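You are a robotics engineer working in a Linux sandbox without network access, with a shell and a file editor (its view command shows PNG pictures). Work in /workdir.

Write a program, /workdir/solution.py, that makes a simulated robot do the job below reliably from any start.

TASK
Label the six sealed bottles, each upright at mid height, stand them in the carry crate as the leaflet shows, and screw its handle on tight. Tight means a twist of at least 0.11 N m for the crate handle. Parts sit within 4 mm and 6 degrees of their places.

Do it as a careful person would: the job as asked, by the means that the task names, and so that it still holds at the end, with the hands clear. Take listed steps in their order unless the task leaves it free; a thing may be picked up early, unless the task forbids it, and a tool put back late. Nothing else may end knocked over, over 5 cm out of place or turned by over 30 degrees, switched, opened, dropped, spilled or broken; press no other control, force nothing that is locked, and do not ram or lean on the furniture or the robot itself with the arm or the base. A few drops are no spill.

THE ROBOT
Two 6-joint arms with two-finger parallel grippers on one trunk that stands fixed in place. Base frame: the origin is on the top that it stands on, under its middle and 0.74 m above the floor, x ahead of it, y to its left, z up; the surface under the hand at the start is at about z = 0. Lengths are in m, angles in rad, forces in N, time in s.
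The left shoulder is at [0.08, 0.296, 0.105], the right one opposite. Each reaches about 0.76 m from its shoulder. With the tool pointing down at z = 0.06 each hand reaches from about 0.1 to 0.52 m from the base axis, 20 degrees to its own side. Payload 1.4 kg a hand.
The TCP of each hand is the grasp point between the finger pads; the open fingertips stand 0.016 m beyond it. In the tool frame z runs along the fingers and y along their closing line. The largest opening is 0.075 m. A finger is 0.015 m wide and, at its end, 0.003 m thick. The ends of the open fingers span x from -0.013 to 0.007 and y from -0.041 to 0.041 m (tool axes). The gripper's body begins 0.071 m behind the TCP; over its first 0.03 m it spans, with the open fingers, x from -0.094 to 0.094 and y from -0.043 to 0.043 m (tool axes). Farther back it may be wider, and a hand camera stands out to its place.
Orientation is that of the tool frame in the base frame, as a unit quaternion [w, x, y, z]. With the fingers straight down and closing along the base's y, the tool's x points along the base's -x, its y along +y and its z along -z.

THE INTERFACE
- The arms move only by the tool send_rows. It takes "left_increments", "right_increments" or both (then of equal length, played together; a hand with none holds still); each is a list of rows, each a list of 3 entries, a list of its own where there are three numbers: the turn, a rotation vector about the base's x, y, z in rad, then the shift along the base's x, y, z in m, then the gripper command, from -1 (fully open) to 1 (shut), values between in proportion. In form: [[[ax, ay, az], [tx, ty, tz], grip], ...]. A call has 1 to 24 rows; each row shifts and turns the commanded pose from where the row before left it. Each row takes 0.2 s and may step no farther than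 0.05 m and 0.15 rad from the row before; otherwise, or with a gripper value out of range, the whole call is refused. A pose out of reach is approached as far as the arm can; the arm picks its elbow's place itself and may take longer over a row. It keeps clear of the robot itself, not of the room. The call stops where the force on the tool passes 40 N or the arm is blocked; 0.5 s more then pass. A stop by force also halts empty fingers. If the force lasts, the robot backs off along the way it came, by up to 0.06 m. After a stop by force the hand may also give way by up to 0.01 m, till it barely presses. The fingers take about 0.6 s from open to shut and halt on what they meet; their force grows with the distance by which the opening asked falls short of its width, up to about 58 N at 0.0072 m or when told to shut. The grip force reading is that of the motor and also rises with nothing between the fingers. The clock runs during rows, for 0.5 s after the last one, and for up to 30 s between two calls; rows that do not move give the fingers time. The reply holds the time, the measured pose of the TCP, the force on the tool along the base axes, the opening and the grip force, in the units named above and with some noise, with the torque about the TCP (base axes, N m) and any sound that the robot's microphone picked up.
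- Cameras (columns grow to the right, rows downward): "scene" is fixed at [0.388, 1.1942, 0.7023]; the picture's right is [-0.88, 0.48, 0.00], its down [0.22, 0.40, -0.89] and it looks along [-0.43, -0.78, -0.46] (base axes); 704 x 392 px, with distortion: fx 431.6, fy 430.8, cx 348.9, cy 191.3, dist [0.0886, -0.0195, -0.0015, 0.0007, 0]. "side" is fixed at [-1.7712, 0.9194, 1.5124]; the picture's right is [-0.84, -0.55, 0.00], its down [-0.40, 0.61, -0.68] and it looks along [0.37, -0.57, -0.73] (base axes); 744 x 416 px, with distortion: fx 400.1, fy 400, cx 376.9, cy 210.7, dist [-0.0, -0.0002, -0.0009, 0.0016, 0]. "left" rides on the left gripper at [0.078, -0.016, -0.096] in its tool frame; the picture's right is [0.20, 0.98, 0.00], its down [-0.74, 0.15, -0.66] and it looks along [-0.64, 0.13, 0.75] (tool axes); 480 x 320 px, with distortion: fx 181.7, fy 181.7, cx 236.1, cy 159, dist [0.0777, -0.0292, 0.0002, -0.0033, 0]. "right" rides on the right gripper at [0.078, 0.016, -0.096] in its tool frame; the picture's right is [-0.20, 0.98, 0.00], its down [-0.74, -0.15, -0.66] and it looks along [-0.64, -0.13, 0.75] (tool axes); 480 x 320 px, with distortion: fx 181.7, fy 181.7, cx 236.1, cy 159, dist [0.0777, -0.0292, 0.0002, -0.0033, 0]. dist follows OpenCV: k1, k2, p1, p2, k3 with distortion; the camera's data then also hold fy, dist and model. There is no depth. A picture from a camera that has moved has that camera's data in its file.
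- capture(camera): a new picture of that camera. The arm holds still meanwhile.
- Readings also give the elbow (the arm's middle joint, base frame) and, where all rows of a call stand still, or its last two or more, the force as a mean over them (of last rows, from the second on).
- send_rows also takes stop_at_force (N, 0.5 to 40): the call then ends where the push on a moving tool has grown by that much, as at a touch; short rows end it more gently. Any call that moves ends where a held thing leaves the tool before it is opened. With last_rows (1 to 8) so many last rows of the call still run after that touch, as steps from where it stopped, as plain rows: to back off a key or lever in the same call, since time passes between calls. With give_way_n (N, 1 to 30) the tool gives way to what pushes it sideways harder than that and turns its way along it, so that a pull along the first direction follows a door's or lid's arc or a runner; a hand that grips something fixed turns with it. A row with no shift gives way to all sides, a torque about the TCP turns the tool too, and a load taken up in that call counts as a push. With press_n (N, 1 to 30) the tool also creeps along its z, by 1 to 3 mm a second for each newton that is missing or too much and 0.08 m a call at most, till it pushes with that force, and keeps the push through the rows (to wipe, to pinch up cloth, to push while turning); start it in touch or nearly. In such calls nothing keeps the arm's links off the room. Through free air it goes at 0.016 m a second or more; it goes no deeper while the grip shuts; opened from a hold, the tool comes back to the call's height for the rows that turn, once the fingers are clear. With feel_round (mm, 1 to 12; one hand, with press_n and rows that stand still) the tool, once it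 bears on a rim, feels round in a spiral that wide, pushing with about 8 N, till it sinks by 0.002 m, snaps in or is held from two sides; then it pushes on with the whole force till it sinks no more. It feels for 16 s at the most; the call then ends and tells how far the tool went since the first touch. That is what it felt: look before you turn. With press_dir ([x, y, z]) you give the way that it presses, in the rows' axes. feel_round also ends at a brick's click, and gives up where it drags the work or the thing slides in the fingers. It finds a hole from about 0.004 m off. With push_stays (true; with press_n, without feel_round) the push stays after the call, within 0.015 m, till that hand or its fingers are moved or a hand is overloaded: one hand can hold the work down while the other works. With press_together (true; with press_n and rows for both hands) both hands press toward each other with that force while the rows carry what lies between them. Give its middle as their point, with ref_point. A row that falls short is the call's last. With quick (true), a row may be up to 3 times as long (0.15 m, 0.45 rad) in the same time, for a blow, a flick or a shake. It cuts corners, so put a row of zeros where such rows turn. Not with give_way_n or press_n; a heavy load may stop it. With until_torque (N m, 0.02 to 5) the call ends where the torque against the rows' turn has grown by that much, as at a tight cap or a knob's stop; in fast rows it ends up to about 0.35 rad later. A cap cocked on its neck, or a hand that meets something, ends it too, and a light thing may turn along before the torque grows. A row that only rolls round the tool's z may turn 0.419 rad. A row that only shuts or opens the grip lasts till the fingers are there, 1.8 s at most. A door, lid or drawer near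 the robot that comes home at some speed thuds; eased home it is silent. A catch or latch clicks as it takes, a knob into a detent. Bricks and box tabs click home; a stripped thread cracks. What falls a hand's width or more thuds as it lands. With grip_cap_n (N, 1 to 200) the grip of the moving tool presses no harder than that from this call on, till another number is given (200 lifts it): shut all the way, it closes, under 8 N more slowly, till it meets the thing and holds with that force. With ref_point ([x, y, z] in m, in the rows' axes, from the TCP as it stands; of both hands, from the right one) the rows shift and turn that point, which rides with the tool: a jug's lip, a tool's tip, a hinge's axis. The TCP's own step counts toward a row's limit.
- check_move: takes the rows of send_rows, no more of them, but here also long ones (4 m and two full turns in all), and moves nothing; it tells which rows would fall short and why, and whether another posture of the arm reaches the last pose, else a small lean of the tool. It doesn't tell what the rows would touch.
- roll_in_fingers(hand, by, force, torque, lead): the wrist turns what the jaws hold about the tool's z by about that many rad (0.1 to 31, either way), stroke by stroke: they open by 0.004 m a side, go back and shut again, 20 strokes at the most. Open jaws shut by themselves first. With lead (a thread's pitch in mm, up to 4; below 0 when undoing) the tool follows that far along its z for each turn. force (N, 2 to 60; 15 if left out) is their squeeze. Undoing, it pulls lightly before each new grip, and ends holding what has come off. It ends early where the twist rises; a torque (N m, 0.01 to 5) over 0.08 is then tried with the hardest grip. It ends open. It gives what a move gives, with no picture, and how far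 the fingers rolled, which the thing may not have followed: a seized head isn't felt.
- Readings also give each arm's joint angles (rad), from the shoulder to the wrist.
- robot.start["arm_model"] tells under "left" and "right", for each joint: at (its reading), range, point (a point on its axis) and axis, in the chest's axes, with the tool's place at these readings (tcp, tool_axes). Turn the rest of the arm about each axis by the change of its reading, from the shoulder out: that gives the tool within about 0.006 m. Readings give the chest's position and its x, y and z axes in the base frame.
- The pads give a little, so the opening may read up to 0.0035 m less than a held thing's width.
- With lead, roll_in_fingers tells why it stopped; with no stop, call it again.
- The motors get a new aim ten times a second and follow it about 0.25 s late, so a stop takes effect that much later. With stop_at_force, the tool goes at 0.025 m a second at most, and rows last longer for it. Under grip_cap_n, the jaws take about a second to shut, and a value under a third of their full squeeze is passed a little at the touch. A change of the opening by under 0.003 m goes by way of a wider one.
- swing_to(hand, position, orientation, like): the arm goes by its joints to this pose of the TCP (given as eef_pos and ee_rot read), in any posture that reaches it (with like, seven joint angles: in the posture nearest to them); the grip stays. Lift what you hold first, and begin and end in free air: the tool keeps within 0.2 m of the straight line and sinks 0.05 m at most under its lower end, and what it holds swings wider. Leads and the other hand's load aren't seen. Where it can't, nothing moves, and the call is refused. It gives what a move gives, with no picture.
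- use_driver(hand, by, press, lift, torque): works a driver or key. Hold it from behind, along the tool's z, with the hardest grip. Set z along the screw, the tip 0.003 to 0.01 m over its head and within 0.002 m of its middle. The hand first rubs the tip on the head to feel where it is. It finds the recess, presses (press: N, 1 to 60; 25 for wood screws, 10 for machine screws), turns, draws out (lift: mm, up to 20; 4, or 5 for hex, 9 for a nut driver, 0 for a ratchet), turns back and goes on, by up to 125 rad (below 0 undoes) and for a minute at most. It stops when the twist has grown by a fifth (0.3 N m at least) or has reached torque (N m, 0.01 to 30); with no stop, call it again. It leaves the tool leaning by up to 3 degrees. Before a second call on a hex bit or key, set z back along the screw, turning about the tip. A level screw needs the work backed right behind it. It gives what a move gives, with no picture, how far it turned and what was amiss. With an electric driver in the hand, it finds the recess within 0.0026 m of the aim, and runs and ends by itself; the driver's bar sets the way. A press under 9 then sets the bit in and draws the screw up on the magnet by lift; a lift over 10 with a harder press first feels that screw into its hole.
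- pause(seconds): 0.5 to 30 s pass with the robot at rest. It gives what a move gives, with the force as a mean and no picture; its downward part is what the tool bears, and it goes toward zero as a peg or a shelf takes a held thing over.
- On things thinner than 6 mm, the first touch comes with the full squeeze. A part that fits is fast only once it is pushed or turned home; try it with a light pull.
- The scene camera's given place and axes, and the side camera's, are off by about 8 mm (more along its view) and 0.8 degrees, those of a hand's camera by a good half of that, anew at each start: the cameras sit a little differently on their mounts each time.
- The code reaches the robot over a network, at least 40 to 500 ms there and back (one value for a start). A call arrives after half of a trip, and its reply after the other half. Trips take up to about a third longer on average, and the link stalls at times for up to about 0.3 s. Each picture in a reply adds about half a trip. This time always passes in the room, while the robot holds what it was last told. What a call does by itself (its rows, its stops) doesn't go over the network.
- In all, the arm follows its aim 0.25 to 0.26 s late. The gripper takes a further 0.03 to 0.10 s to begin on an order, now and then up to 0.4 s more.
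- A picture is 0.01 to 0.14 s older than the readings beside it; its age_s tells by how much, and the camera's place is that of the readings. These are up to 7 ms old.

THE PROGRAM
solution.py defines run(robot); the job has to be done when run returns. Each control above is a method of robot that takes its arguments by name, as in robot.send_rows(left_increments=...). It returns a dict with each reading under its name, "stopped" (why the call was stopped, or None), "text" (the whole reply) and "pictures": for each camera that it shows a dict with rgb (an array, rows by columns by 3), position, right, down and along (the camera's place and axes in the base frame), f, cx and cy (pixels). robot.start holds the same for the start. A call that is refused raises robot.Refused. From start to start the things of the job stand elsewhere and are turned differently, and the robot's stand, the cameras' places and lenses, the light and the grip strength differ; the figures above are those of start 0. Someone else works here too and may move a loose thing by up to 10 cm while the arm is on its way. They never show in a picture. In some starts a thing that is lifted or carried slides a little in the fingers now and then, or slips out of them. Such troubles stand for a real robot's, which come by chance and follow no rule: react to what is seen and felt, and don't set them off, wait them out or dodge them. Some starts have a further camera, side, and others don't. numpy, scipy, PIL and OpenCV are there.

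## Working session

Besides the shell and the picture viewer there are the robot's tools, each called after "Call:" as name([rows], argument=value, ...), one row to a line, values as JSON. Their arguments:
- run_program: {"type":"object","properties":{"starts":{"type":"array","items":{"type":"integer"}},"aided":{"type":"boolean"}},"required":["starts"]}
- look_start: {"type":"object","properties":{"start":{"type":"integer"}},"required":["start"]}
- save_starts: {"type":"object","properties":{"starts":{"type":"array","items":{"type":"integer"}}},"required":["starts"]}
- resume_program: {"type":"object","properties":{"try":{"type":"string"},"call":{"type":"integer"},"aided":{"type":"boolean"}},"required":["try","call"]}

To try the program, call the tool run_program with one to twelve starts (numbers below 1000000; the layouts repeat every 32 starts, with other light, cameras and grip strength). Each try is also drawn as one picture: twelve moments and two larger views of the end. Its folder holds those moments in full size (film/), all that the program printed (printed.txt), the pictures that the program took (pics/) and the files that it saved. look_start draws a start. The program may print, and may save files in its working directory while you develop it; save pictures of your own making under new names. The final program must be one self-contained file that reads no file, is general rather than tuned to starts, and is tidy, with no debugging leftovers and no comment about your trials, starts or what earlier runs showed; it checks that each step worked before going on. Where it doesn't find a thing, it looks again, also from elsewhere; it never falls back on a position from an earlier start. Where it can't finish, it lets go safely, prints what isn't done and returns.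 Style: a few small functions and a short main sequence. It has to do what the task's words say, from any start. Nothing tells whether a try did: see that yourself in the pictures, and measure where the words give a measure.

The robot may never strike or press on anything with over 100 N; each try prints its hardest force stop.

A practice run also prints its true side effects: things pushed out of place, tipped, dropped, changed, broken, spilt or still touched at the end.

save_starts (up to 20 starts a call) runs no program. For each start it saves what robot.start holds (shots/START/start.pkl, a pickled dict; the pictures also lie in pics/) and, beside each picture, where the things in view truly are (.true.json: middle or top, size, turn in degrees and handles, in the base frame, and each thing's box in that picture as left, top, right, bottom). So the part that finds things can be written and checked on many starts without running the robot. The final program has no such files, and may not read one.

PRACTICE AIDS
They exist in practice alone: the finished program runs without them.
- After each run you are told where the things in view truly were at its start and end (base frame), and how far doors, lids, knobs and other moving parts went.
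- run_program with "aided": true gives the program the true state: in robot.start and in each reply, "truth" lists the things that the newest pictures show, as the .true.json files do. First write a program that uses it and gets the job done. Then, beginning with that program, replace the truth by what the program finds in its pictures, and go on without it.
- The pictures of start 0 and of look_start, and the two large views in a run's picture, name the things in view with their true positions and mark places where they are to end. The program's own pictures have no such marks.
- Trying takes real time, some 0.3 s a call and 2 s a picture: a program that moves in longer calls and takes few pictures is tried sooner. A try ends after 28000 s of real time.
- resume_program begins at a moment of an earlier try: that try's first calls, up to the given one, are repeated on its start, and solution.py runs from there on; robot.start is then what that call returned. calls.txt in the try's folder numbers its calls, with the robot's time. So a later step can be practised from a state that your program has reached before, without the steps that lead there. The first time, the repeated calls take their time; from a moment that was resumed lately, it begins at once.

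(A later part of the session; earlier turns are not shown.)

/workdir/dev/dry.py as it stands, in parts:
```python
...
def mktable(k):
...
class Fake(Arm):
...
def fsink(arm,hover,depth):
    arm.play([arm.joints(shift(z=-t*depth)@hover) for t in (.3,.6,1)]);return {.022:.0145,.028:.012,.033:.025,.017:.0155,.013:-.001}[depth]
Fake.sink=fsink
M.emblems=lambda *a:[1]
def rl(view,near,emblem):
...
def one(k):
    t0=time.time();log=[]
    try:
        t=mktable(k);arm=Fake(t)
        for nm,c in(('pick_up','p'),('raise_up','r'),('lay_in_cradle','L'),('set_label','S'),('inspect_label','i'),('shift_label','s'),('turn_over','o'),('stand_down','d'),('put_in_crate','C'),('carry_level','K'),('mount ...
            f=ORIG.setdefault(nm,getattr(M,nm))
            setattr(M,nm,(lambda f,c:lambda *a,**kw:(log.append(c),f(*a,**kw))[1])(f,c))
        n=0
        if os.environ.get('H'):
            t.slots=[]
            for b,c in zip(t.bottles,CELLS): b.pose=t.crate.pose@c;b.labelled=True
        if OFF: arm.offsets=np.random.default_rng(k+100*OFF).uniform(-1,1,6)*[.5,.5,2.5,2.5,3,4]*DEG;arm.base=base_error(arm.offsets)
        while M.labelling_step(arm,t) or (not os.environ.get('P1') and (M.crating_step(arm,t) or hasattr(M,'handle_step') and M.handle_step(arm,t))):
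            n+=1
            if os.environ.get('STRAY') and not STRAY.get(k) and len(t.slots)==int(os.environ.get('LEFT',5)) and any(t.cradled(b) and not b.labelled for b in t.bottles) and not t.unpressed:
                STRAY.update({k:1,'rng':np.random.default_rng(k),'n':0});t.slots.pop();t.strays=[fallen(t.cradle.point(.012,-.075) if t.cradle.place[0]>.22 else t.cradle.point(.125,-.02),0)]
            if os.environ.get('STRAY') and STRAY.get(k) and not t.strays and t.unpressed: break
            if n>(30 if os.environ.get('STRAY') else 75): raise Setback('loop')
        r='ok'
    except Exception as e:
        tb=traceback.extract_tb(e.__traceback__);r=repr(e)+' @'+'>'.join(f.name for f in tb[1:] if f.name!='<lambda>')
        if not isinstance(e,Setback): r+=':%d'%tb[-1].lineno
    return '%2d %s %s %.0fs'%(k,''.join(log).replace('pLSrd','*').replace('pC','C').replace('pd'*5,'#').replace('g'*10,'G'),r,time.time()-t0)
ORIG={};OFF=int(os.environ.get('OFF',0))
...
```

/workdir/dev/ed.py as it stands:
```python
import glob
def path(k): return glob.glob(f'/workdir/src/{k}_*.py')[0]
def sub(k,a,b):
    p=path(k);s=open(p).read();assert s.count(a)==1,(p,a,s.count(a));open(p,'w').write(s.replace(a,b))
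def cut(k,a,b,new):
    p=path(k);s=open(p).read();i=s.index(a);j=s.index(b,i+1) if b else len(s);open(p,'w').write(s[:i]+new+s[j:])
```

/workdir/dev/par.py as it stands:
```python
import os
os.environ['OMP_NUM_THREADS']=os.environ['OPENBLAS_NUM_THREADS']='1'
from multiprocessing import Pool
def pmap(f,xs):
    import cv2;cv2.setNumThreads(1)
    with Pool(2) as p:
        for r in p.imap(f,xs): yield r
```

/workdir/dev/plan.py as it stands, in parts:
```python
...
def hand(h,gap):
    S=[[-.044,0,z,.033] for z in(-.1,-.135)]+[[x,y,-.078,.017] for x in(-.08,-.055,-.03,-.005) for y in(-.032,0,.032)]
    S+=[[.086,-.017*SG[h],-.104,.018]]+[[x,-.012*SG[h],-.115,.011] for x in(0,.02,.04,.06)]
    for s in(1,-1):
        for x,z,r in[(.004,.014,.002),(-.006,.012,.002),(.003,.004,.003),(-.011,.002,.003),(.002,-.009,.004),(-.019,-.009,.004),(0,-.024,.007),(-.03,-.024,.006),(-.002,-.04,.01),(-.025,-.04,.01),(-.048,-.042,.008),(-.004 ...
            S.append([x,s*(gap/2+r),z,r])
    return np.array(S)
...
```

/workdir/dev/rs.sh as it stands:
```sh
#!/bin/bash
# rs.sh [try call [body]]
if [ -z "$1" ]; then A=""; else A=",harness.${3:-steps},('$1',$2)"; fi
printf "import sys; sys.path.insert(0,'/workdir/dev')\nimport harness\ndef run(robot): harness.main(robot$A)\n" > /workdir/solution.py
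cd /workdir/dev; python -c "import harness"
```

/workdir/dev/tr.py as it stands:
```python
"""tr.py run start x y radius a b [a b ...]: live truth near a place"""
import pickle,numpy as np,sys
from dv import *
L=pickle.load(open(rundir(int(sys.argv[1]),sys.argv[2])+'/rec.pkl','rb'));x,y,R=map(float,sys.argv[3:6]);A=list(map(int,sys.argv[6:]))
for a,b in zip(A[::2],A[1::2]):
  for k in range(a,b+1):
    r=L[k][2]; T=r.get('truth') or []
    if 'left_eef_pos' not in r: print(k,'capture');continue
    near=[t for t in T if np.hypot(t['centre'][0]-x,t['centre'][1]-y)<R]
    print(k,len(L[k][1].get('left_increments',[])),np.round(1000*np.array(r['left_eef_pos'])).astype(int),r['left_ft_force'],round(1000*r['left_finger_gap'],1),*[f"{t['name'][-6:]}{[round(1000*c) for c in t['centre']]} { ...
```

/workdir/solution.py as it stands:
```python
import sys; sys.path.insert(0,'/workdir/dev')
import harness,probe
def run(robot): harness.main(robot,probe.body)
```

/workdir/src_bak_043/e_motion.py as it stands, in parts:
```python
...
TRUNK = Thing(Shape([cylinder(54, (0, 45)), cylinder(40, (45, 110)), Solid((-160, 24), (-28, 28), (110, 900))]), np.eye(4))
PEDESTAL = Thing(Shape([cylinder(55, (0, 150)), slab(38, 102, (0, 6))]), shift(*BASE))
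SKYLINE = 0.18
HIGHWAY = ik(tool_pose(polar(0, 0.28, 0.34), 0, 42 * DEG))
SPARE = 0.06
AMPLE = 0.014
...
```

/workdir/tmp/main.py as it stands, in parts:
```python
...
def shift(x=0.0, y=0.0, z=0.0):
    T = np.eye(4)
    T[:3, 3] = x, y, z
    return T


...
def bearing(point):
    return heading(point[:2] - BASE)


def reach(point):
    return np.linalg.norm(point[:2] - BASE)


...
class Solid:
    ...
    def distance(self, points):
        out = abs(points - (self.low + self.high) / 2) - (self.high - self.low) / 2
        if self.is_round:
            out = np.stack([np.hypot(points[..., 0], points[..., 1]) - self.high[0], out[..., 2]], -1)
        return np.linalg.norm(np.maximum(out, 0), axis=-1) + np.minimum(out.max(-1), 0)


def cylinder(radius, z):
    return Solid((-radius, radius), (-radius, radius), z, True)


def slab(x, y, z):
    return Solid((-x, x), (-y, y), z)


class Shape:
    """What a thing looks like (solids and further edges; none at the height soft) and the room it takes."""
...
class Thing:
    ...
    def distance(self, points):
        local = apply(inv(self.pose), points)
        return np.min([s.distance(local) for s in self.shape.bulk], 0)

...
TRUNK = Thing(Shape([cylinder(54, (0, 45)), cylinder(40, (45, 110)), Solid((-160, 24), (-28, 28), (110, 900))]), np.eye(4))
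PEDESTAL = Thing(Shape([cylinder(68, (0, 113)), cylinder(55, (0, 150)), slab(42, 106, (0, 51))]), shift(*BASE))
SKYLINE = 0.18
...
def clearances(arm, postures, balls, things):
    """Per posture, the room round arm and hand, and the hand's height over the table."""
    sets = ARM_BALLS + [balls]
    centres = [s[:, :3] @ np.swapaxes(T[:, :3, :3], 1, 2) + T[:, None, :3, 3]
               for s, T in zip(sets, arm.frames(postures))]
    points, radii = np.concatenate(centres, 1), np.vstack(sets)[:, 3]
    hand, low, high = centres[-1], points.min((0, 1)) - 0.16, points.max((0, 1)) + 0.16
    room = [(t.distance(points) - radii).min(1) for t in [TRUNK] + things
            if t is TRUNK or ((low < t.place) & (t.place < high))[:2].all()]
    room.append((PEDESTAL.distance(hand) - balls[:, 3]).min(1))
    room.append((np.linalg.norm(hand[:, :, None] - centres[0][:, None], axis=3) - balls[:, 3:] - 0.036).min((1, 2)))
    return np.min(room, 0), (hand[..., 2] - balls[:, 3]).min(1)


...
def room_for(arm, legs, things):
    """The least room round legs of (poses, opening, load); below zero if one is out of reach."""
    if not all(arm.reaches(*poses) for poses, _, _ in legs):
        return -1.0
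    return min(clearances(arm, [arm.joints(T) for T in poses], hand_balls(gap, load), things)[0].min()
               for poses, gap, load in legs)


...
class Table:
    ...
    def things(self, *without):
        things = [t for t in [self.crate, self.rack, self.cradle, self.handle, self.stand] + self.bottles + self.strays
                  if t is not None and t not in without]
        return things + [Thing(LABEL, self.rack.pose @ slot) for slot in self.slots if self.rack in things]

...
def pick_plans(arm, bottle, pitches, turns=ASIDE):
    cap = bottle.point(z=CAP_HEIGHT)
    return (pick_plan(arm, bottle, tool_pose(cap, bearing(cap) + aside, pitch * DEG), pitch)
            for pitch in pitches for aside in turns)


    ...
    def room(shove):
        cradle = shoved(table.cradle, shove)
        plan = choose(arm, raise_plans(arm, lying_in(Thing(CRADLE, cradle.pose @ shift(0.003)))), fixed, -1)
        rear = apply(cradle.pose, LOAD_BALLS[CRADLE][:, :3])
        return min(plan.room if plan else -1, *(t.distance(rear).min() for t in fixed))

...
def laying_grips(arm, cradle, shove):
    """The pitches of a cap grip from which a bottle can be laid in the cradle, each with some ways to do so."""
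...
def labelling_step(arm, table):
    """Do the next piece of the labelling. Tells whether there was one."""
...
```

```bash
cd /workdir/dev; sed -i 's/{.022:.0145,/{.024:.0145,/; s/^M.emblems=lambda \*a:\[1\]/M.emblems=lambda *a:[1];M.fit_fallen=lambda v,l:(l.pose,1)/' dry.py; sed -i "s/return '%2d %s %s %.0fs'%(k,/return '%2d shoved %.0f %s %s %.0fs'%(k,1000*t.shoved,/" dry.py; time python dry.py
```

```text
 0 shoved 18 ******CCCCCCgHtttttttt ok 6s
 2 shoved 0 ******CCCCCCHtttttttt ok 6s
 3 shoved 0 *****pd*CCCCCCHtttttttt ok 6s
 4 shoved 0 ******CCCCCCHtttttttt ok 6s
 5 shoved 0 ******CCCCCCgHtttttttt ok 5s
 6 shoved 0 ******CCCCCCgHtttttttt ok 5s
 7 shoved 18 ******CCCCCCHtttttttt ok 6s
 8 shoved 0 KSrd*****CCCCCCHtttttttt ok 5s
 9 shoved 0 ******CCCCCCgHtttttttt ok 5s
10 shoved 0 ******CCCCCCHtttttttt ok 5s
11 shoved 0 ******CCCCCCHtttttttt ok 7s
12 shoved 0 ******CCCCCCHtttttttt ok 5s
13 shoved 0 ******CCCCCCHtttttttt ok 6s
14 shoved 0 ******CCCCCCHtttttttt ok 7s
15 shoved 0 ******CCCCCCHtttttttt ok 7s
16 shoved 0 ***** Setback('no bare bottle can be got at') @labelling_step>cradle_next 4s
17 shoved 0 ******CCCCCCgHtttttttt ok 6s
18 shoved 8 ******CCCCCCHtttttttt ok 6s
19 shoved 0 pdpdKSrd*****CCCCCCHtttttttt ok 8s
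20 shoved 0 ******CCCCCCHtttttttt ok 6s
21 shoved 0 ******CCCCCCHtttttttt ok 5s
22 shoved 0 ******CCCCCCHtttttttt ok 6s
23 shoved 0 ******CCCCCCgHtttttttt ok 7s
24 shoved 0 *****pd*CCCCCCHtttttttt ok 6s
25 shoved 0 ******CCCCCCHtttttttt ok 6s
26 shoved 0 ******CCCCCCHtttttttt ok 6s
27 shoved 0 ******CCCCCCHtttttttt ok 5s
28 shoved 0 ******CCCCCCHtttttttt ok 5s
29 shoved 28 ******CCCCCCHtttttttt ok 6s
30 shoved 0 rd******CCCCCCHtttttttt ok 8s
31 shoved 0 rdrd***** Setback('no bare bottle can be got at') @labelling_step>cradle_next 7s
real	1m34.343s
user	3m3.678s
sys	0m0.124s
```

```bash
cd /workdir/dev; cat > /tmp/d1.py <<'E'
from dry import *
np.set_printoptions(precision=3,suppress=True,linewidth=190)
for k in (16,31):
    t=mktable(k);arm=Fake(t)
    try:
        while M.labelling_step(arm,t): pass
    except Setback as e:
        b=[b for b in t.bottles if not b.labelled][0]
        print(k,e,b.place,reach(b.place),bearing(b.place)/DEG,b.upright)
        g=laying_grips(arm,t.cradle,.005);print(list(g))
        for pitch in (20,23,30,37,44,55):
            print(pitch,[round(1000*room_for(arm,p.legs,t.things(b))) for p in pick_plans(arm,b,[pitch])])
E
PYTHONPATH=$PYTHONPATH:. python /tmp/d1.py
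```

```text
16 no bare bottle can be got at [0.117 0.412 0.   ] 0.12567020331009254 63.027156566356254 True
[30, 37, 44, 23]
20 [-10, -10, -10, -6, -6, -1000, -1000, -1000, -1000, -1000, -1000]
23 [-10, -10, -10, -1000, -1000, -1000, -1000, -1000, -1000, -1000, -1000]
30 [-10, -1000, -1000, -1000, -1000, -1000, -1000, -1000, -1000, -1000, -1000]
37 [-10, -1000, -1000, -1000, -1000, -1000, -1000, -1000, -1000, -1000, -1000]
44 [-10, -1000, -1000, -1000, -1000, -1000, -1000, -1000, -1000, -1000, -1000]
55 [-1000, -1000, -1000, -1000, -1000, -1000, -1000, -1000, -1000, -1000, -1000]
31 no bare bottle can be got at [0.111 0.415 0.   ] 0.12580143083447023 66.08375458238065 True
[37, 44]
20 [-13, -13, -13, -9, -9, -1000, -1000, -1000, -1000, -1000, -1000]
23 [-13, -13, -13, -1000, -1000, -1000, -1000, -1000, -1000, -1000, -1000]
30 [-13, -1000, -1000, -1000, -1000, -1000, -1000, -1000, -1000, -1000, -1000]
37 [-13, -1000, -1000, -1000, -1000, -1000, -1000, -1000, -1000, -1000, -1000]
44 [-13, -1000, -1000, -1000, -1000, -1000, -1000, -1000, -1000, -1000, -1000]
55 [-1000, -1000, -1000, -1000, -1000, -1000, -1000, -1000, -1000, -1000, -1000]
```

```bash
cd /workdir/dev; cat > /tmp/e1.py <<'E'
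from ed import *
sub('e','PEDESTAL = Thing(Shape([cylinder(68, (0, 113)), cylinder(55, (0, 150)), slab(42, 106, (0, 51))]), shift(*BASE))',
'''PEDESTAL = Thing(Shape([cylinder(55, (0, 150)), slab(38, 102, (0, 6))]), shift(*BASE))
# The robot keeps its own hand out of this larger room round the pedestal.
GUARDED = Thing(Shape([cylinder(68, (0, 113)), slab(42, 106, (0, 51))]), shift(*BASE))
HAND = len(PALM_BALLS) + 2 * len(FINGER_BALLS)''')
sub('e','''    room.append((PEDESTAL.distance(hand) - balls[:, 3]).min(1))
''','''    room.append((PEDESTAL.distance(hand) - balls[:, 3]).min(1))
    room.append((GUARDED.distance(hand[:, :HAND]) - balls[:HAND, 3]).min(1))
''')
E
PYTHONPATH=. python /tmp/e1.py; python dry.py 16 31 0 15; STRAY=up python dry.py 0 2 3 4 5 6 7 9 10 11 12 13 14 15 17 18
```

```text
16 shoved 0 ******CCCCCCHtttttttt ok 6s
31 shoved 0 rdrd*****pd*CCCCCCHtttttttt ok 16s
 0 shoved 18 ******CCCCCCgHtttttttt ok 6s
15 shoved 0 ******CCCCCCHtttttttt ok 7s
 0 shoved 18 *pLi Setback('a place is out of reach') @labelling_step>label_cradled>stray_step>plan_with_room 2s
 2 shoved 0 *pLipdrdsoipLS ok 6s
 3 shoved 0 *pLisoiS ok 6s
 4 shoved 0 *pLipdrdsoipdspLS ok 13s
 5 shoved 0 *pLioipdpdS ok 5s
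 6 shoved 0 *pLirdsoispLS ok 7s
 7 shoved 18 *pLipdrdsoipLS ok 7s
 9 shoved 0 *pLioisS ok 3s
10 shoved 0 *pLisoiS ok 4s
11 shoved 0 *pLipdrdsoispLS ok 11s
12 shoved 0 *pLioiS ok 2s
13 shoved 0 *pLi Setback('a place is out of reach') @labelling_step>label_cradled>stray_step>plan_with_room 2s
14 shoved 0 *pLisoipdS ok 7s
15 shoved 0 *pLi Setback('a place is out of reach') @labelling_step>label_cradled>stray_step>plan_with_room 2s
17 shoved 0 *pLisoisS ok 4s
18 shoved 8 *pLipdpdrdsopdoipdspLS ok 14s
```

```bash
cd /workdir; bash dev/rs.sh; cat solution.py; cp -r src src_bak_045
```

```text
import sys; sys.path.insert(0,'/workdir/dev')
import harness
def run(robot): harness.main(robot)
```

Call:
run_program(starts=[400029,400007,400005,400006,400030,700009], aided=true)

```text
start 400029: the program ran to its end; ended at 1573 s after 721 calls; force stops 0; side effects: none; picture: runs/045_start400029/film.png
truly, at the start (base frame, m): carry crate middle [0.396, 0.209, 0.031], turned -85.0 degrees; sealed bottle middle [0.173, 0.322, 0.079], turned 127.0 degrees; sticky label middle [0.162, 0.073, 0.042], turned 180.0 degrees; sealed bottle middle [0.314, 0.364, 0.079], turned 158.0 degrees; sticky label middle [0.162, 0.018, 0.042], turned 180.0 degrees; sealed bottle middle [0.424, 0.405, 0.079], turned 16.0 degrees; sticky label middle [0.162, -0.037, 0.042], turned 180.0 degrees; sealed bottle middle [0.186, 0.426, 0.079], turned 5.0 degrees; sticky label middle [0.228, 0.073, 0.042], turned 180.0 degrees; sealed bottle middle [0.279, 0.491, 0.079], turned -132.0 degrees; sticky label middle [0.228, 0.018, 0.042], turned 180.0 degrees; sealed bottle middle [0.437, 0.483, 0.079], turned 13.0 degrees; sticky label middle [0.228, -0.037, 0.042],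 turned 180.0 degrees; crate handle middle [0.378, 0.012, 0.088], turned -76.0 degrees; filling funnel middle [0.436, -0.303, 0.041], turned -90.0 degrees; filling funnel middle [0.348, -0.303, 0.041], turned -90.0 degrees
truly, at the end (base frame, m): carry crate middle [0.397, 0.209, 0.031], turned -86.0 degrees; sealed bottle middle [0.36, 0.262, 0.083], turned 130.0 degrees; sticky label middle [0.339, 0.257, 0.08], turned -77.0 degrees; sealed bottle middle [0.363, 0.205, 0.083], turned 155.0 degrees; sticky label middle [0.342, 0.201, 0.079], turned -81.0 degrees; sealed bottle middle [0.368, 0.15, 0.083], turned -7.0 degrees; sticky label middle [0.347, 0.15, 0.081], turned -89.0 degrees; sealed bottle middle [0.426, 0.265, 0.083], turned 133.0 degrees; sticky label middle [0.447, 0.266, 0.079], turned 93.0 degrees; sealed bottle middle [0.432, 0.21, 0.083], turned 11.0 degrees; sticky label middle [0.454, 0.212, 0.079], turned 93.0 degrees; sealed bottle middle [0.437, 0.155, 0.083], turned 179.0 degrees; sticky label middle [0.458, 0.158, 0.081], turned 98.0 degrees; crate handle middle [0.397, 0.209, 0.126], turned -33.0 degrees; filling funnel middle [0.26, -0.303, 0.041], turned -90.0 degrees; spacer middle [0.223, -0.375, 0.025], turned -90.0 degrees
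721 done
ran to the end at call 721 t 1572.5

start 400007: the program ran to its end; ended at 1948 s after 838 calls; force stops 0; side effects: none; picture: runs/045_start400007/film.png
truly, at the start (base frame, m): carry crate middle [0.422, 0.313, 0.031], turned -169.0 degrees; sealed bottle middle [0.142, 0.404, 0.079], turned 88.0 degrees; sticky label middle [0.295, 0.163, 0.042], turned 144.0 degrees; sealed bottle middle [0.35, 0.453, 0.079], turned -42.0 degrees; sticky label middle [0.263, 0.118, 0.042], turned 144.0 degrees; sealed bottle middle [0.441, 0.45, 0.079], turned -105.0 degrees; sticky label middle [0.231, 0.074, 0.042], turned 144.0 degrees; sealed bottle middle [0.087, 0.488, 0.079], turned -4.0 degrees; sticky label middle [0.349, 0.124, 0.042], turned 144.0 degrees; sealed bottle middle [0.265, 0.528, 0.079], turned 118.0 degrees; sticky label middle [0.316, 0.079, 0.042], turned 144.0 degrees; sealed bottle middle [0.505, 0.61, 0.079], turned -171.0 degrees; sticky label middle [0.284, 0.035, 0.042], turned 144.0 degrees; crate handle middle [0.479, 0.175, 0.088], turned -66.0 degrees; filling funnel middle [0.436, -0.203, 0.041], turned -90.0 degrees; filling funnel middle [0.348, -0.203, 0.041], turned -90.0 degrees
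truly, at the end (base frame, m): carry crate middle [0.426, 0.311, 0.031], turned -169.0 degrees; sealed bottle middle [0.421, 0.343, 0.083], turned -39.0 degrees; sealed bottle middle [0.475, 0.354, 0.083], turned -151.0 degrees; sticky label middle [0.384, 0.245, 0.08], turned 12.0 degrees; sealed bottle middle [0.366, 0.333, 0.083], turned 134.0 degrees; sticky label middle [0.438, 0.255, 0.08], turned 9.0 degrees; sealed bottle middle [0.379, 0.266, 0.083], turned 16.0 degrees; sealed bottle middle [0.434, 0.276, 0.083], turned 162.0 degrees; sealed bottle middle [0.489, 0.288, 0.083], turned -103.0 degrees; sticky label middle [0.492, 0.267, 0.08], turned 7.0 degrees; crate handle middle [0.426, 0.311, 0.126], turned -90.0 degrees; stand base middle [0.318, -0.415, 0.111], turned -90.0 degrees; thumb nut middle [0.223, -0.332, 0.008], turned 90.0 degrees; spacer middle [0.223, -0.275, 0.025], turned -90.0 degrees; filling funnel middle [0.26, -0.203, 0.041], turned -90.0 degrees; filling funnel middle [0.348, -0.203, 0.041], turned -90.0 degrees
838 done
ran to the end at call 838 t 1947.5

start 400005: the program ran to its end; ended at 758 s after 421 calls; force stops 0; side effects: none; picture: runs/045_start400005/film.png
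truly, at the start (base frame, m): carry crate middle [0.392, 0.184, 0.031], turned -97.0 degrees; sealed bottle middle [0.171, 0.399, 0.079], turned -31.0 degrees; sticky label middle [0.239, 0.034, 0.042], turned 175.0 degrees; sealed bottle middle [0.315, 0.332, 0.079], turned 63.0 degrees; sticky label middle [0.234, -0.021, 0.042], turned 175.0 degrees; sealed bottle middle [0.438, 0.339, 0.079], turned -102.0 degrees; sticky label middle [0.228, -0.075, 0.042], turned 175.0 degrees; sealed bottle middle [0.297, 0.565, 0.079], turned -133.0 degrees; sticky label middle [0.305, 0.028, 0.042], turned 175.0 degrees; sealed bottle middle [0.276, 0.415, 0.079], turned 144.0 degrees; sticky label middle [0.299, -0.027, 0.042], turned 175.0 degrees; sealed bottle middle [0.434, 0.436, 0.079], turned 147.0 degrees; sticky label middle [0.294, -0.082, 0.042], turned 175.0 degrees; crate handle middle [0.426, -0.033, 0.088], turned -64.0 degrees; filling funnel middle [0.436, -0.303, 0.041], turned -90.0 degrees; filling funnel middle [0.348, -0.303, 0.041], turned -90.0 degrees
truly, at the end (base frame, m): carry crate middle [0.392, 0.184, 0.031], turned -97.0 degrees; sealed bottle middle [0.105, 0.066, 0.079], turned -140.0 degrees; sealed bottle middle [0.184, 0.475, 0.079], turned 126.0 degrees; sticky label middle [0.1, 0.087, 0.076], turned -167.0 degrees; sealed bottle middle [0.438, 0.339, 0.079], turned -102.0 degrees; sticky label middle [0.294, 0.081, 0.012], turned 156.0 degrees; sealed bottle middle [0.306, 0.369, 0.025], turned -80.0 degrees; sticky label middle [0.23, 0.419, 0.075], turned -119.0 degrees; sealed bottle middle [0.249, 0.409, 0.079], turned 88.0 degrees; sealed bottle middle [0.434, 0.436, 0.079], turned 147.0 degrees; sticky label middle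 [0.294, -0.082, 0.042], turned 175.0 degrees; crate handle middle [0.426, -0.033, 0.088], turned -64.0 degrees; filling funnel middle [0.26, -0.303, 0.041], turned -90.0 degrees; spacer middle [0.223, -0.375, 0.025], turned -90.0 degrees; filling funnel middle [0.348, -0.303, 0.041], turned -90.0 degrees; stand base middle [0.318, -0.515, 0.111], turned -90.0 degrees
69 setback: stopped in row 3 (left hand): the held thing left the tool; the commanded pose is now the measured one
304 setback: stopped in row 15 (left hand): the held thing left the tool; the commanded pose is now the measured one
361 setback: the label is not on the bottle
419 setback: stopped in row 20 (left hand): the held thing left the tool; the commanded pose is now the measured one
Enough('setbacks') call 419 run:2383>attempt:2355>b_letgo:75

start 400006: the program ran to its end; ended at 1821 s after 825 calls; force stops 0; side effects: none; picture: runs/045_start400006/film.png
truly, at the start (base frame, m): carry crate middle [0.397, 0.155, 0.031], turned 111.0 degrees; sealed bottle middle [0.203, 0.345, 0.079], turned 56.0 degrees; sticky label middle [0.288, -0.006, 0.042], turned 171.0 degrees; sealed bottle middle [0.327, 0.356, 0.079], turned -3.0 degrees; sticky label middle [0.28, -0.06, 0.042], turned 171.0 degrees; sealed bottle middle [0.413, 0.369, 0.079], turned -88.0 degrees; sticky label middle [0.272, -0.115, 0.042], turned 171.0 degrees; sealed bottle middle [0.156, 0.539, 0.079], turned 141.0 degrees; sticky label middle [0.354, -0.016, 0.042], turned 171.0 degrees; sealed bottle middle [0.42, 0.446, 0.079], turned 122.0 degrees; sticky label middle [0.345, -0.07, 0.042], turned 171.0 degrees; sealed bottle middle [0.532, 0.51, 0.079], turned 40.0 degrees; sticky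 label middle [0.337, -0.125, 0.042], turned 171.0 degrees; crate handle middle [0.441, 0.007, 0.088], turned -90.0 degrees; filling funnel middle [0.436, -0.303, 0.041], turned -90.0 degrees; filling funnel middle [0.348, -0.303, 0.041], turned -90.0 degrees
truly, at the end (base frame, m): carry crate middle [0.397, 0.154, 0.031], turned 111.0 degrees; sealed bottle middle [0.366, 0.141, 0.083], turned 61.0 degrees; sealed bottle middle [0.346, 0.194, 0.083], turned 7.0 degrees; sealed bottle middle [0.386, 0.089, 0.083], turned -81.0 degrees; sealed bottle middle [0.45, 0.113, 0.083], turned -84.0 degrees; sealed bottle middle [0.431, 0.165, 0.083], turned -69.0 degrees; sealed bottle middle [0.411, 0.217, 0.083], turned -119.0 degrees; crate handle middle [0.397, 0.154, 0.126], turned -171.0 degrees; filling funnel middle [0.26, -0.303, 0.041], turned -90.0 degrees; spacer middle [0.223, -0.375, 0.025], turned -90.0 degrees; filling funnel middle [0.348, -0.303, 0.041], turned -90.0 degrees; thumb nut middle [0.223, -0.432, 0.008], turned 90.0 degrees; stand base middle [0.318, -0.515, 0.111], turned -90.0 degrees; funnel rack middle [0.348, -0.303, 0.017], turned 0.0 degrees; filling funnel middle [0.436, -0.303, 0.041], turned -90.0 degrees; funnel lid middle [0.26, -0.213, 0.013], turned -90.0 degrees
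439 setback: a thing is not where it was
547 setback: a label is out of sight
825 done
ran to the end at call 825 t 1820.7

start 400030: the program ran to its end; ended at 1382 s after 619 calls; force stops 0; side effects: none; picture: runs/045_start400030/film.png
truly, at the start (base frame, m): carry crate middle [0.323, 0.256, 0.031], turned -91.0 degrees; sealed bottle middle [0.189, 0.381, 0.079], turned 64.0 degrees; sticky label middle [0.211, 0.045, 0.042], turned -175.0 degrees; sealed bottle middle [0.298, 0.401, 0.079], turned -34.0 degrees; sticky label middle [0.216, -0.01, 0.042], turned -175.0 degrees; sealed bottle middle [0.39, 0.429, 0.079], turned 1.0 degrees; sticky label middle [0.22, -0.064, 0.042], turned -175.0 degrees; sealed bottle middle [0.128, 0.531, 0.025], turned -25.0 degrees; sticky label middle [0.276, 0.051, 0.042], turned -175.0 degrees; sealed bottle middle [0.32, 0.517, 0.079], turned 115.0 degrees; sticky label middle [0.281, -0.004, 0.042], turned -175.0 degrees; sealed bottle middle [0.211, 0.525, 0.079], turned 117.0 degrees; sticky label middle [0.286, -0.058, 0.042], turned -175.0 degrees; crate handle middle [0.48, 0.052, 0.088], turned -112.0 degrees; filling funnel middle [0.386, -0.253, 0.041], turned -90.0 degrees; filling funnel middle [0.298, -0.253, 0.041], turned -90.0 degrees
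truly, at the end (base frame, m): carry crate middle [0.323, 0.256, 0.031], turned -91.0 degrees; sealed bottle middle [0.055, 0.511, 0.079], turned 108.0 degrees; sticky label middle [0.058, 0.489, 0.076], turned 8.0 degrees; sealed bottle middle [0.27, 0.442, 0.079], turned -21.0 degrees; sticky label middle [0.377, 0.252, 0.08], turned 82.0 degrees; sealed bottle middle [0.113, 0.033, 0.079], turned -102.0 degrees; sticky label middle [0.158, 0.569, 0.075], turned 102.0 degrees; sealed bottle middle [0.358, 0.199, 0.083], turned 10.0 degrees; sticky label middle [0.252, 0.43, 0.076], turned -57.0 degrees; sealed bottle middle [0.137, 0.565, 0.079], turned -79.0 degrees; sticky label middle [0.379, 0.198, 0.08], turned 88.0 degrees; sealed bottle middle [0.356, 0.255, 0.083], turned -122.0 degrees; sticky label middle [0.109, 0.054, 0.077], turned -166.0 degrees; crate handle middle [0.48, 0.052, 0.088], turned -112.0 degrees; stand base middle [0.268, -0.465, 0.111], turned -90.0 degrees; spacer middle [0.173, -0.325, 0.025], turned -90.0 degrees
187 setback: stopped in row 1 (left hand): the held thing left the tool; the commanded pose is now the measured one
527 setback: something is in the way
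533 setback: something is in the way
617 setback: stopped in row 8 (left hand): the held thing left the tool; the commanded pose is now the measured one
Enough('setbacks') call 617 run:2383>attempt:2355>b_letgo:75

start 700009: the program ran to its end; ended at 2097 s after 877 calls; force stops 0; side effects: none; picture: runs/045_start700009/film.png
truly, at the start (base frame, m): carry crate middle [0.425, 0.171, 0.031], turned -86.0 degrees; sealed bottle middle [0.173, 0.32, 0.079], turned -65.0 degrees; sticky label middle [0.294, 0.026, 0.042], turned 172.0 degrees; sealed bottle middle [0.309, 0.338, 0.079], turned 174.0 degrees; sticky label middle [0.287, -0.029, 0.042], turned 172.0 degrees; sealed bottle middle [0.434, 0.342, 0.079], turned -106.0 degrees; sticky label middle [0.279, -0.083, 0.042], turned 172.0 degrees; sealed bottle middle [0.255, 0.528, 0.079], turned -175.0 degrees; sticky label middle [0.36, 0.016, 0.042], turned 172.0 degrees; sealed bottle middle [0.358, 0.51, 0.079], turned 177.0 degrees; sticky label middle [0.352, -0.038, 0.042], turned 172.0 degrees; sealed bottle middle [0.494, 0.505, 0.079], turned -62.0 degrees; sticky label middle [0.344, -0.093, 0.042], turned 172.0 degrees; crate handle middle [0.459, 0.0, 0.088], turned -103.0 degrees; filling funnel middle [0.436, -0.303, 0.041], turned -90.0 degrees; filling funnel middle [0.348, -0.303, 0.041], turned -90.0 degrees
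truly, at the end (base frame, m): carry crate middle [0.425, 0.171, 0.031], turned -87.0 degrees; sealed bottle middle [0.392, 0.169, 0.083], turned -94.0 degrees; sticky label middle [0.371, 0.168, 0.079], turned -87.0 degrees; sealed bottle middle [0.395, 0.112, 0.083], turned 177.0 degrees; sticky label middle [0.374, 0.111, 0.079], turned -87.0 degrees; sealed bottle middle [0.389, 0.224, 0.083], turned -109.0 degrees; sticky label middle [0.485, 0.118, 0.08], turned 93.0 degrees; sealed bottle middle [0.457, 0.23, 0.083], turned -40.0 degrees; sticky label middle [0.479, 0.23, 0.08], turned 92.0 degrees; sealed bottle middle [0.464, 0.117, 0.083], turned -24.0 degrees; sticky label middle [0.368, 0.222, 0.078], turned -87.0 degrees; sealed bottle middle [0.461, 0.174, 0.083], turned 104.0 degrees; sticky label middle [0.43, 0.503, 0.02], turned 51.0 degrees; crate handle middle [0.425, 0.171, 0.126], turned -110.0 degrees; filling funnel middle [0.26, -0.303, 0.041], turned -90.0 degrees; spacer middle [0.223, -0.375, 0.025], turned -90.0 degrees
298 setback: a thing is not where it was
440 setback: forced drop
481 setback: a label is lost
522 setback: a label is lost
877 done
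ran to the end at call 877 t 2097.1
```

```bash
cd /workdir; F='share\|views 19\|fit label views\|settle'; grep -v "$F" runs/045_start400005/log.txt | cut -c1-170 | awk '/\[6[0-9] |^   6[0-9] |\[7[0-9] |^   7[0-9] /' ; echo ......; grep -v "$F" runs/045_start400005/log.txt | cut -c1-190 | sed -n '/^\[28[0-9] /,$p'
```

```text
   68 gap 36.9 > 36.9
[68 t109] set_label r 0.22 az -32
   69 STOP stopped in row 3 (left hand): the held thing left the tool; the commanded pose is now the measured one 
   69 PRINT setback: stopped in row 3 (left hand): the held thing left the tool; the commanded pose is now the measured one
[69 t111] let_go
[71 t114] survey
......
[283 t517] lay_in_cradle r 0.36 az 48
   286 load [-2.9 -0.1  0.2] [ 0.1 -1.4 -0. ] err [-0.7  0.6] z 126.0 tilt 25 yaw -139.1/92.0
   286 fit cradle views 1 move [-0.2 -0.2  0.2] rot [-0.   0.  -0.4] hits 0.57 err [-1.9  2.6] z 18.0 tilt 0 yaw -90.7/-91.0
[293 t541] take_label
   303 gap 36.8 > 36.8
[303 t562] set_label r 0.22 az -32
   304 STOP stopped in row 15 (left hand): the held thing left the tool; the commanded pose is now the measured one 
   304 PRINT setback: stopped in row 15 (left hand): the held thing left the tool; the commanded pose is now the measured one
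[304 t566] let_go
[305 t568] put_back
   307 load [ 0.2 -0.   0.2] [ 0.  -0.1 -0. ] err [-72.3  10.7] z 42.0 tilt 0 yaw 174.7/175.0
[314 t587] survey
   offsets [ 0.   0.2 -0.8 -0.7 -0.6  1.1] mount [ 1.7 -0.3 -1.7]
   353 label 71.4 true height 74.5 spin err 0.9 radial 21.5
   353 label 72.1 true height 74.5 spin err 3.1 radial 21.0
   353 label 76.6 true height 75.5 spin err -1.0 radial 21.6
   353 label 124.0 true height 155.0 spin err -141.8 radial 43.4
   slots 1 strays [] True
[353 t623] press_label r 0.22 az -32
   355 fit bottle views 1 move [-0.8 -4.  -1.5] rot [ 0.2 -0.   0.3] hits 0.51 err [-1.9 -3. ] z 43.0 tilt 90 yaw -5.6/179.0
   361 fit bottle views 1 move [-0.3 -0.5 -1.8] rot [ 0.2 -0.  -0.2] hits 0.54 err [-2.2 -3.6] z 43.0 tilt 90 yaw -7.7/179.0
   361 label None true height 155.0 spin err -142.0 radial 43.3
   361 PRINT setback: the label is not on the bottle
[361 t660] let_go
[363 t663] survey
   offsets [-0.   0.2 -0.5 -0.9 -0.6  1.1] mount [ 1.6 -0.3 -1.6]
   402 label 71.6 true height 74.5 spin err 0.4 radial 21.5
   402 label 72.5 true height 74.5 spin err 2.2 radial 21.0
   402 label 76.7 true height 75.5 spin err -0.3 radial 21.6
   402 label 124.1 true height 154.9 spin err -136.6 radial 43.4
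   slots 1 strays [] True
[402 t701] press_label r 0.22 az -31
   404 fit bottle views 1 move [-2.  -0.8 -0.3] rot [ 0.  -0.   0.3] hits 0.48 err [-2.6  0.3] z 43.0 tilt 90 yaw -1.1/179.0
   410 fit bottle views 1 move [-0.2  0.7 -0.5] rot [-0.2  0.  -0.1] hits 0.55 err [-2.8  1. ] z 43.0 tilt 90 yaw 0.8/179.0
   410 label 124.2 true height 155.0 spin err -133.3 radial 43.3
   pressed [([0.276, 0.105, 0.008], 166, 43.0)]
[410 t738] raise_up
   412 fit bottle views 1 move [-0.2 -1.4  0. ] rot [-0.   0.   0.5] hits 0.53 err [-3.  -0.3] z 43.0 tilt 90 yaw -0.3/179.0
   416 gap 32.4 > 32.1
   418 load [ 8.1 -0.5 -4.5] [ 0.3  1.4 -0. ] err [-1.  -1.8] z 125.0 tilt 11 yaw 79.7/107.0
[418 t753] stand_down r 0.22 az -32
   419 STOP stopped in row 20 (left hand): the held thing left the tool; the commanded pose is now the measured one 
   419 PRINT setback: stopped in row 20 (left hand): the held thing left the tool; the commanded pose is now the measured one
```

```bash
cd /workdir; F='share\|views 19\|fit label views\|settle'; grep -v "$F" runs/045_start400005/log.txt | cut -c1-190 | sed -n '/^\[71 t/,/^\[16[0-9] /p'; cd dev; cat rd.py; python rd.py 045 400005 302 314 | cut -c1-220; python tr.py 045 400005 .26 .08 .1 303 304 305 306 313 352 361 419
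```

```text
[71 t114] survey
   offsets [-0.   0.2 -1.  -0.5 -0.6  1.2] mount [ 1.6 -0.2 -1.7]
   110 label None true height 154.4 spin err 37.8 radial 43.0
   slots 5 strays [] False
[110 t151] take_label
   118 gap 36.8 > 36.8
[118 t182] set_label r 0.22 az -31
   120 load [-1.2  0.1 -0.7] [-0. -0. -0.] err [-0.9 -0.4] z 117.0 tilt 2 yaw -179.8/-180.0
   120 fit bottle views 1 move [ 1.4 -1.8 -0.4] rot [-0.   0.  -1.3] hits 0.51 err [-0.1 -0.8] z 43.0 tilt 90 yaw -91.5/-180.0
[128 t202] press_label r 0.23 az -31
   130 fit bottle views 1 move [-2.1  0.  -0.6] rot [-0.   0.   1.2] hits 0.50 err [-2.2 -0.8] z 43.0 tilt 90 yaw -90.4/-180.0
   136 fit bottle views 1 move [ 0.2  0.  -1. ] rot [-0.1  0.  -0. ] hits 0.55 err [-2.1 -0.7] z 43.0 tilt 90 yaw -90.4/-180.0
   136 label 76.5 true height 76.5 spin err -0.0 radial 21.0
   pressed [([0.279, 0.108, 0.009], 165, 33.0), ([0.254, 0.186, 0.064], 2, 179.0)]
[136 t216] raise_up
   138 fit bottle views 1 move [-0.4 -0.8  0. ] rot [-0.   0.   0.4] hits 0.63 err [-2.4 -1.5] z 43.0 tilt 90 yaw 0.2/-180.0
   143 gap 32.2 > 32.2
   145 load [ 9.3 -0.3 -1.9] [ 0.2  1.5 -0. ] err [-0.9 -1.7] z 124.0 tilt 11 yaw 88.3/-150.0
[145 t235] stand_down r 0.22 az -32
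   147 load [ 1.1  0.  -0.8] [ 0.1  0.4 -0. ] err [-2.2 -1.5] z 94.0 tilt 3 yaw 98.0/-139.0
   153 fit bottle views 1 move [2.2 1.3 1.1] rot [-0.5  0.4  0. ] hits 0.65 err [-1.2 -1. ] z 79.0 tilt 0 yaw 97.3/-140.0
   153 label 72.7 true height 75.5 spin err -2.9 radial 21.6
[153 t250] pick_up
   155 fit bottle views 1 move [ 0.4  0.4 -0.4] rot [0.5 0.1 0. ] hits 0.62 err [1.4 3.8] z 79.0 tilt 0 yaw 0.0/144.0
   160 gap 31.8 > 31.8
[160 t267] lay_in_cradle r 0.25 az 29
from dv import *
import sys
d=rundir(int(sys.argv[1]),None if sys.argv[2]=='-' else sys.argv[2]);L=pickle.load(open(d+'/rec.pkl','rb'));base=pickle.load(open(d+'/states.pkl','rb'))[2]
for k in range(int(sys.argv[3]),int(sys.argv[4])+1):
    n,kw,r=L[k-base]
    if n=='capture': print(k,n);continue
    print(k,n[:4],len(kw.get('left_increments',[])),{a:b for a,b in kw.items() if 'incre' not in a},'t%.1f'%r['clock'],np.round(1000*np.array(r['left_eef_pos']),1),'F',r['left_ft_force'],'M',r['left_moment'],'gap %.1f'%(1000*r['left_finger_gap']),r['left_gripper_force'],r['stopped'] or '',[l for l in r['text'].split('\n') if 'sound' in l or 'hear' in l])
302 send 3 {} t560.2 [232.6 -70.2  45.2] F [-0.1, 0.7, -0.6] M [0.03, 0.02, 0.02] gap 36.8 3.4  []
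303 send 8 {} t562.4 [232.9 -70.3  91. ] F [-2.1, 5.0, -2.0] M [-0.04, -0.02, -0.01] gap 36.8 3.2  []
304 send 19 {} t566.0 [258.7  86.7 266.9] F [0.5, -0.5, -2.5] M [0.01, -0.05, -0.03] gap 35.5 0.0 stopped in row 15 (left hand): the held thing left the tool; the commanded pose is now the measured one ['heard: thud']
305 send 6 {} t568.0 [259.3  87.6 316.2] F [0.9, -1.6, 1.0] M [0.04, 0.0, 0.01] gap 0.3 4.1  []
306 send 11 {} t570.9 [229.2 -67.3 102.5] F [-3.3, 6.3, -2.4] M [-0.06, 0.0, 0.04] gap 0.3 4.0  []
307 capture
308 send 5 {} t572.6 [230.  -69.1  77.5] F [-0.2, -1.9, 1.1] M [0.07, -0.01, 0.04] gap 0.3 3.9  []
309 send 12 {} t575.6 [230.7 -68.4  72.6] F [-2.7, 4.2, -1.6] M [-0.02, -0.04, -0.03] gap 0.3 3.1  []
310 send 12 {} t578.6 [233.3 -71.   70. ] F [-0.2, -0.2, -0.6] M [0.0, -0.02, -0.02] gap 0.3 3.4  []
311 send 12 {} t581.6 [232.7 -71.7  66.2] F [-0.5, -0.4, -1.0] M [-0.01, -0.01, 0.01] gap 0.3 3.7  []
312 send 7 {} t583.6 [233.4 -70.5  63.9] F [-0.1, 0.8, 9.4] M [0.04, 0.05, 0.0] gap 0.3 3.7  []
313 send 2 {} t584.8 [250.9 -73.5  66.1] F [3.4, -0.8, 9.5] M [0.04, 0.15, 0.06] gap 48.5 0.0  []
314 send 6 {} t586.6 [237.3 -66.   88.3] F [-1.1, 3.4, -1.7] M [0.01, -0.06, -0.03] gap 49.1 0.0  []
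303 8 [233 -70  91] [-2.1, 5.0, -2.0] 36.8  label[278, 107, 9] 35/164
304 19 [259  87 267] [0.5, -0.5, -2.5] 35.5  label[276, 105, 8] 43/166  label[294, 81, 12] 155/20
305 6 [259  88 316] [0.9, -1.6, 1.0] 0.3  label[276, 105, 8] 43/166  label[294, 81, 12] 155/20
306 11 [229 -67 102] [-3.3, 6.3, -2.4] 0.3  label[276, 105, 8] 43/166  label[294, 81, 12] 155/20
313 2 [251 -74  66] [3.4, -0.8, 9.5] 48.5  label[276, 105, 8] 44/166  label[294, 81, 12] 155/20
314 6 [237 -66  88] [-1.1, 3.4, -1.7] 49.1  label[276, 105, 8] 44/166  label[294, 81, 12] 155/20
315 18 [125 141 237] [2.2, -1.0, 3.2] 49.1  label[276, 105, 8] 44/166  label[294, 81, 12] 155/20
316 2 [125 141 238] [1.1, -0.5, 2.0] 74.9  label[276, 105, 8] 44/166  label[294, 81, 12] 155/20
317 capture
318 4 [185 180 237] [-0.9, -0.7, 1.0] 74.9  label[276, 105, 8] 44/166  label[294, 81, 12] 155/20
319 capture
320 4 [229 255 237] [-1.7, -1.2, 2.4] 74.9  label[276, 105, 8] 44/166  label[294, 81, 12] 155/20
321 capture
322 4 [229 344 236] [0.0, -1.6, -1.2] 74.9  label[276, 105, 8] 44/166  label[294, 81, 12] 155/20
323 capture
324 4 [185 416 237] [0.0, -0.8, -0.4] 74.9  label[276, 105, 8] 44/166  label[294, 81, 12] 155/20
325 capture
326 4 [109 460 238] [1.8, -1.3, 0.9] 74.9  label[276, 105, 8] 44/166  label[294, 81, 12] 155/20
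327 capture
328 9 [121 452 232] [0.7, -1.1, -1.6] 74.9  label[276, 105, 8] 44/166  label[294, 81, 12] 155/20
329 capture
330 4 [182 416 231] [-1.5, 1.1, -2.1] 74.9  label[276, 105, 8] 44/166  label[294, 81, 12] 155/20
331 capture
332 4 [222 355 233] [-0.7, 0.9, -2.8] 74.9  label[276, 105, 8] 44/166  label[294, 81, 12] 155/20
333 capture
334 4 [230 270 233] [-0.4, 1.3, -2.3] 74.9  label[276, 105, 8] 44/166  label[294, 81, 12] 155/20
335 capture
336 4 [194 192 234] [1.1, 0.6, 2.1] 74.9  label[276, 105, 8] 44/166  label[294, 81, 12] 155/20
337 capture
338 4 [139 150 235] [1.2, 0.4, 0.3] 74.9  label[276, 105, 8] 44/166  label[294, 81, 12] 155/20
339 capture
340 9 [125 142 236] [0.0, -1.0, 1.9] 74.9  label[276, 105, 8] 44/166  label[294, 81, 12] 155/20
341 capture
342 4 [196 192 235] [-0.1, -0.7, 1.1] 74.9  label[276, 105, 8] 44/166  label[294, 81, 12] 155/20
343 capture
344 4 [231 270 235] [0.5, -2.3, -0.2] 74.9  label[276, 105, 8] 44/166  label[294, 81, 12] 155/20
345 capture
346 4 [224 355 235] [1.0, -1.6, -1.2] 74.9  label[276, 105, 8] 44/166  label[294, 81, 12] 155/20
347 capture
348 4 [186 414 236] [1.3, -0.5, 0.9] 74.9  label[276, 105, 8] 44/166  label[294, 81, 12] 155/20
349 capture
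350 10 [276 147 233] [-1.6, 1.2, -3.3] 74.9  label[276, 105, 8] 44/166  label[294, 81, 12] 155/20
351 capture
352 4 [174  59 234] [-1.7, 0.8, -2.4] 74.9  label[276, 105, 8] 44/166  label[294, 81, 12] 155/20
361 capture
362 2 [255 186 113] [-1.7, 1.7, -0.8] 74.8  label[276, 105, 8] 43/166  label[294, 81, 12] 155/20
363 6 [256 186 158] [-1.4, 1.1, -1.2] 74.8  label[276, 105, 8] 43/166  label[294, 81, 12] 155/20
364 22 [148 151 237] [1.6, -1.1, 3.2] 74.8  label[276, 105, 8] 43/166  label[294, 81, 12] 155/20
365 2 [148 151 237] [1.3, -0.5, 1.7] 74.8  label[276, 105, 8] 43/166  label[294, 81, 12] 155/20
366 capture
367 4 [203 198 237] [-1.3, -1.5, 0.5] 74.8  label[276, 105, 8] 43/166  label[294, 81, 12] 155/20
368 capture
369 4 [234 279 237] [0.6, -1.3, 1.6] 74.8  label[276, 105, 8] 43/166  label[294, 81, 12] 155/20
370 capture
371 4 [221 364 237] [1.9, -2.1, 1.0] 74.8  label[276, 105, 8] 43/166  label[294, 81, 12] 155/20
372 capture
373 4 [164 433 236] [-0.3, -2.0, -1.9] 74.8  label[276, 105, 8] 43/166  label[294, 81, 12] 155/20
374 capture
375 4 [ 84 463 237] [1.5, -1.3, 1.5] 74.8  label[276, 105, 8] 43/166  label[294, 81, 12] 155/20
376 capture
377 9 [ 98 457 232] [0.5, -0.6, -2.7] 74.8  label[276, 105, 8] 43/166  label[294, 81, 12] 155/20
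378 capture
379 4 [164 429 232] [-1.6, 0.5, -1.9] 74.8  label[276, 105, 8] 43/166  label[294, 81, 12] 155/20
380 capture
381 4 [210 376 232] [1.1, -0.9, 1.2] 74.8  label[276, 105, 8] 43/166  label[294, 81, 12] 155/20
382 capture
383 4 [231 294 233] [0.6, 1.5, 0.7] 74.8  label[276, 105, 8] 43/166  label[294, 81, 12] 155/20
384 capture
385 4 [207 212 234] [0.7, 1.4, 0.8] 74.8  label[276, 105, 8] 43/166  label[294, 81, 12] 155/20
386 capture
387 4 [159 161 234] [1.5, 1.7, -1.6] 74.8  label[276, 105, 8] 43/166  label[294, 81, 12] 155/20
388 capture
389 9 [149 150 236] [0.2, -0.6, 0.6] 74.8  label[276, 105, 8] 43/166  label[294, 81, 12] 155/20
390 capture
391 4 [210 213 234] [0.2, -1.7, 0.0] 74.8  label[276, 105, 8] 43/166  label[294, 81, 12] 155/20
392 capture
393 4 [234 294 233] [1.1, -2.6, -1.5] 74.8  label[276, 105, 8] 43/166  label[294, 81, 12] 155/20
394 capture
395 4 [213 377 234] [0.9, -0.2, -0.4] 74.8  label[276, 105, 8] 43/166  label[294, 81, 12] 155/20
396 capture
397 4 [166 430 236] [-1.4, 1.1, 0.5] 74.8  label[276, 105, 8] 43/166  label[294, 81, 12] 155/20
398 capture
399 10 [297 178 231] [-2.8, 1.7, -3.8] 74.8  label[276, 105, 8] 43/166  label[294, 81, 12] 155/20
400 capture
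401 4 [208  79 231] [0.0, 1.9, -1.1] 74.8  label[276, 105, 8] 43/166  label[294, 81, 12] 155/20
402 capture
403 20 [256 190 120] [-1.0, 0.0, 0.3] 66.2  label[276, 105, 8] 43/166  label[294, 81, 12] 155/20
404 capture
405 2 [256 189 118] [0.1, 0.8, -0.6] 14.9  label[276, 105, 8] 43/166  label[294, 81, 12] 155/20
406 13 [253 188  91] [0.9, 0.6, -0.1] 14.9  label[276, 105, 8] 43/166  label[294, 81, 12] 155/20
407 7 [255 187  82] [1.5, -2.4, 15.1] 14.8  label[276, 105, 8] 43/166  label[294, 81, 12] 155/20
408 6 [254 188 113] [-1.9, 2.7, -2.0] 14.9  label[276, 105, 8] 43/166  label[294, 81, 12] 155/20
409 2 [254 188 113] [-1.5, 0.8, -1.4] 65.6  label[276, 105, 8] 43/166  label[294, 81, 12] 155/20
410 capture
411 2 [251 119  97] [-1.4, 2.7, -1.9] 52.6  label[276, 105, 8] 43/166  label[294, 81, 12] 155/20
412 capture
413 15 [253 115  42] [0.0, 1.0, 0.0] 53.3  label[276, 105, 8] 43/166  label[294, 81, 12] 155/20
414 1 [254 115  42] [0.0, 1.2, 1.4] 32.4  label[276, 105, 8] 44/166  label[294, 81, 12] 156/20
415 3 [254 115  42] [-1.2, 1.1, -1.1] 32.4  label[276, 105, 8] 44/166  label[294, 81, 12] 156/20
416 22 [252 169 188] [0.4, 0.8, -4.1] 32.1  label[276, 105, 8] 45/166  label[294, 81, 12] 156/20
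417 1 [252 169 188] [0.3, 1.2, -3.2] 31.9  label[276, 105, 8] 45/166  label[294, 81, 12] 156/20
418 capture
419 24 [327 368 310] [-0.1, 0.0, -1.1] 0.1  label[276, 105, 8] 45/166  label[294, 81, 12] 156/20
```

```bash
cd /workdir; F='share\|views 19\|fit label views\|settle'; grep -v "$F" runs/045_start400030/log.txt | cut -c1-190 | sed -n '/^\[18[0-9] /,/^\[25[0-9] /p'; echo ....; grep -v "share\|views 19" runs/045_start400030/log.txt | cut -c1-190 | sed -n '/^\[51[0-9] /,$p'
```

```text
[186 t402] lay_in_cradle r 0.28 az 56
   187 STOP stopped in row 1 (left hand): the held thing left the tool; the commanded pose is now the measured one 
   187 PRINT setback: stopped in row 1 (left hand): the held thing left the tool; the commanded pose is now the measured one
[187 t403] let_go
[189 t407] survey
   offsets [ 0.   0.1  0.4  2.  -1.   1.4] mount [ 7.3  2.1 -2.3]
   228 label 76.9 true height 75.5 spin err 4.4 radial 21.2
   228 label 74.5 true height 75.5 spin err 3.8 radial 21.6
   slots 4 strays [] False
[228 t458] pick_up
   230 fit bottle views 1 move [-0.   0.6  1.4] rot [ 0.2  0.3 -0. ] hits 0.54 err [3.7 6. ] z 79.0 tilt 0 yaw 0.0/118.0
   235 gap 32.0 > 32.0
[235 t496] lay_in_cradle r 0.27 az 56
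   238 load [ 3.2  1.1 -3.1] [-0.4  0.   0. ] err [0.3 2.7] z 125.0 tilt 29 yaw -144.4/-26.0
   238 fit cradle views 1 move [0.4 0.4 0.5] rot [-0.1 -0.   0.3] hits 0.58 err [-0.1  1.7] z 18.0 tilt 0 yaw -90.3/-90.0
[245 t522] take_label
   254 gap 37.0 > 37.0
[254 t543] set_label r 0.16 az -27
....
```

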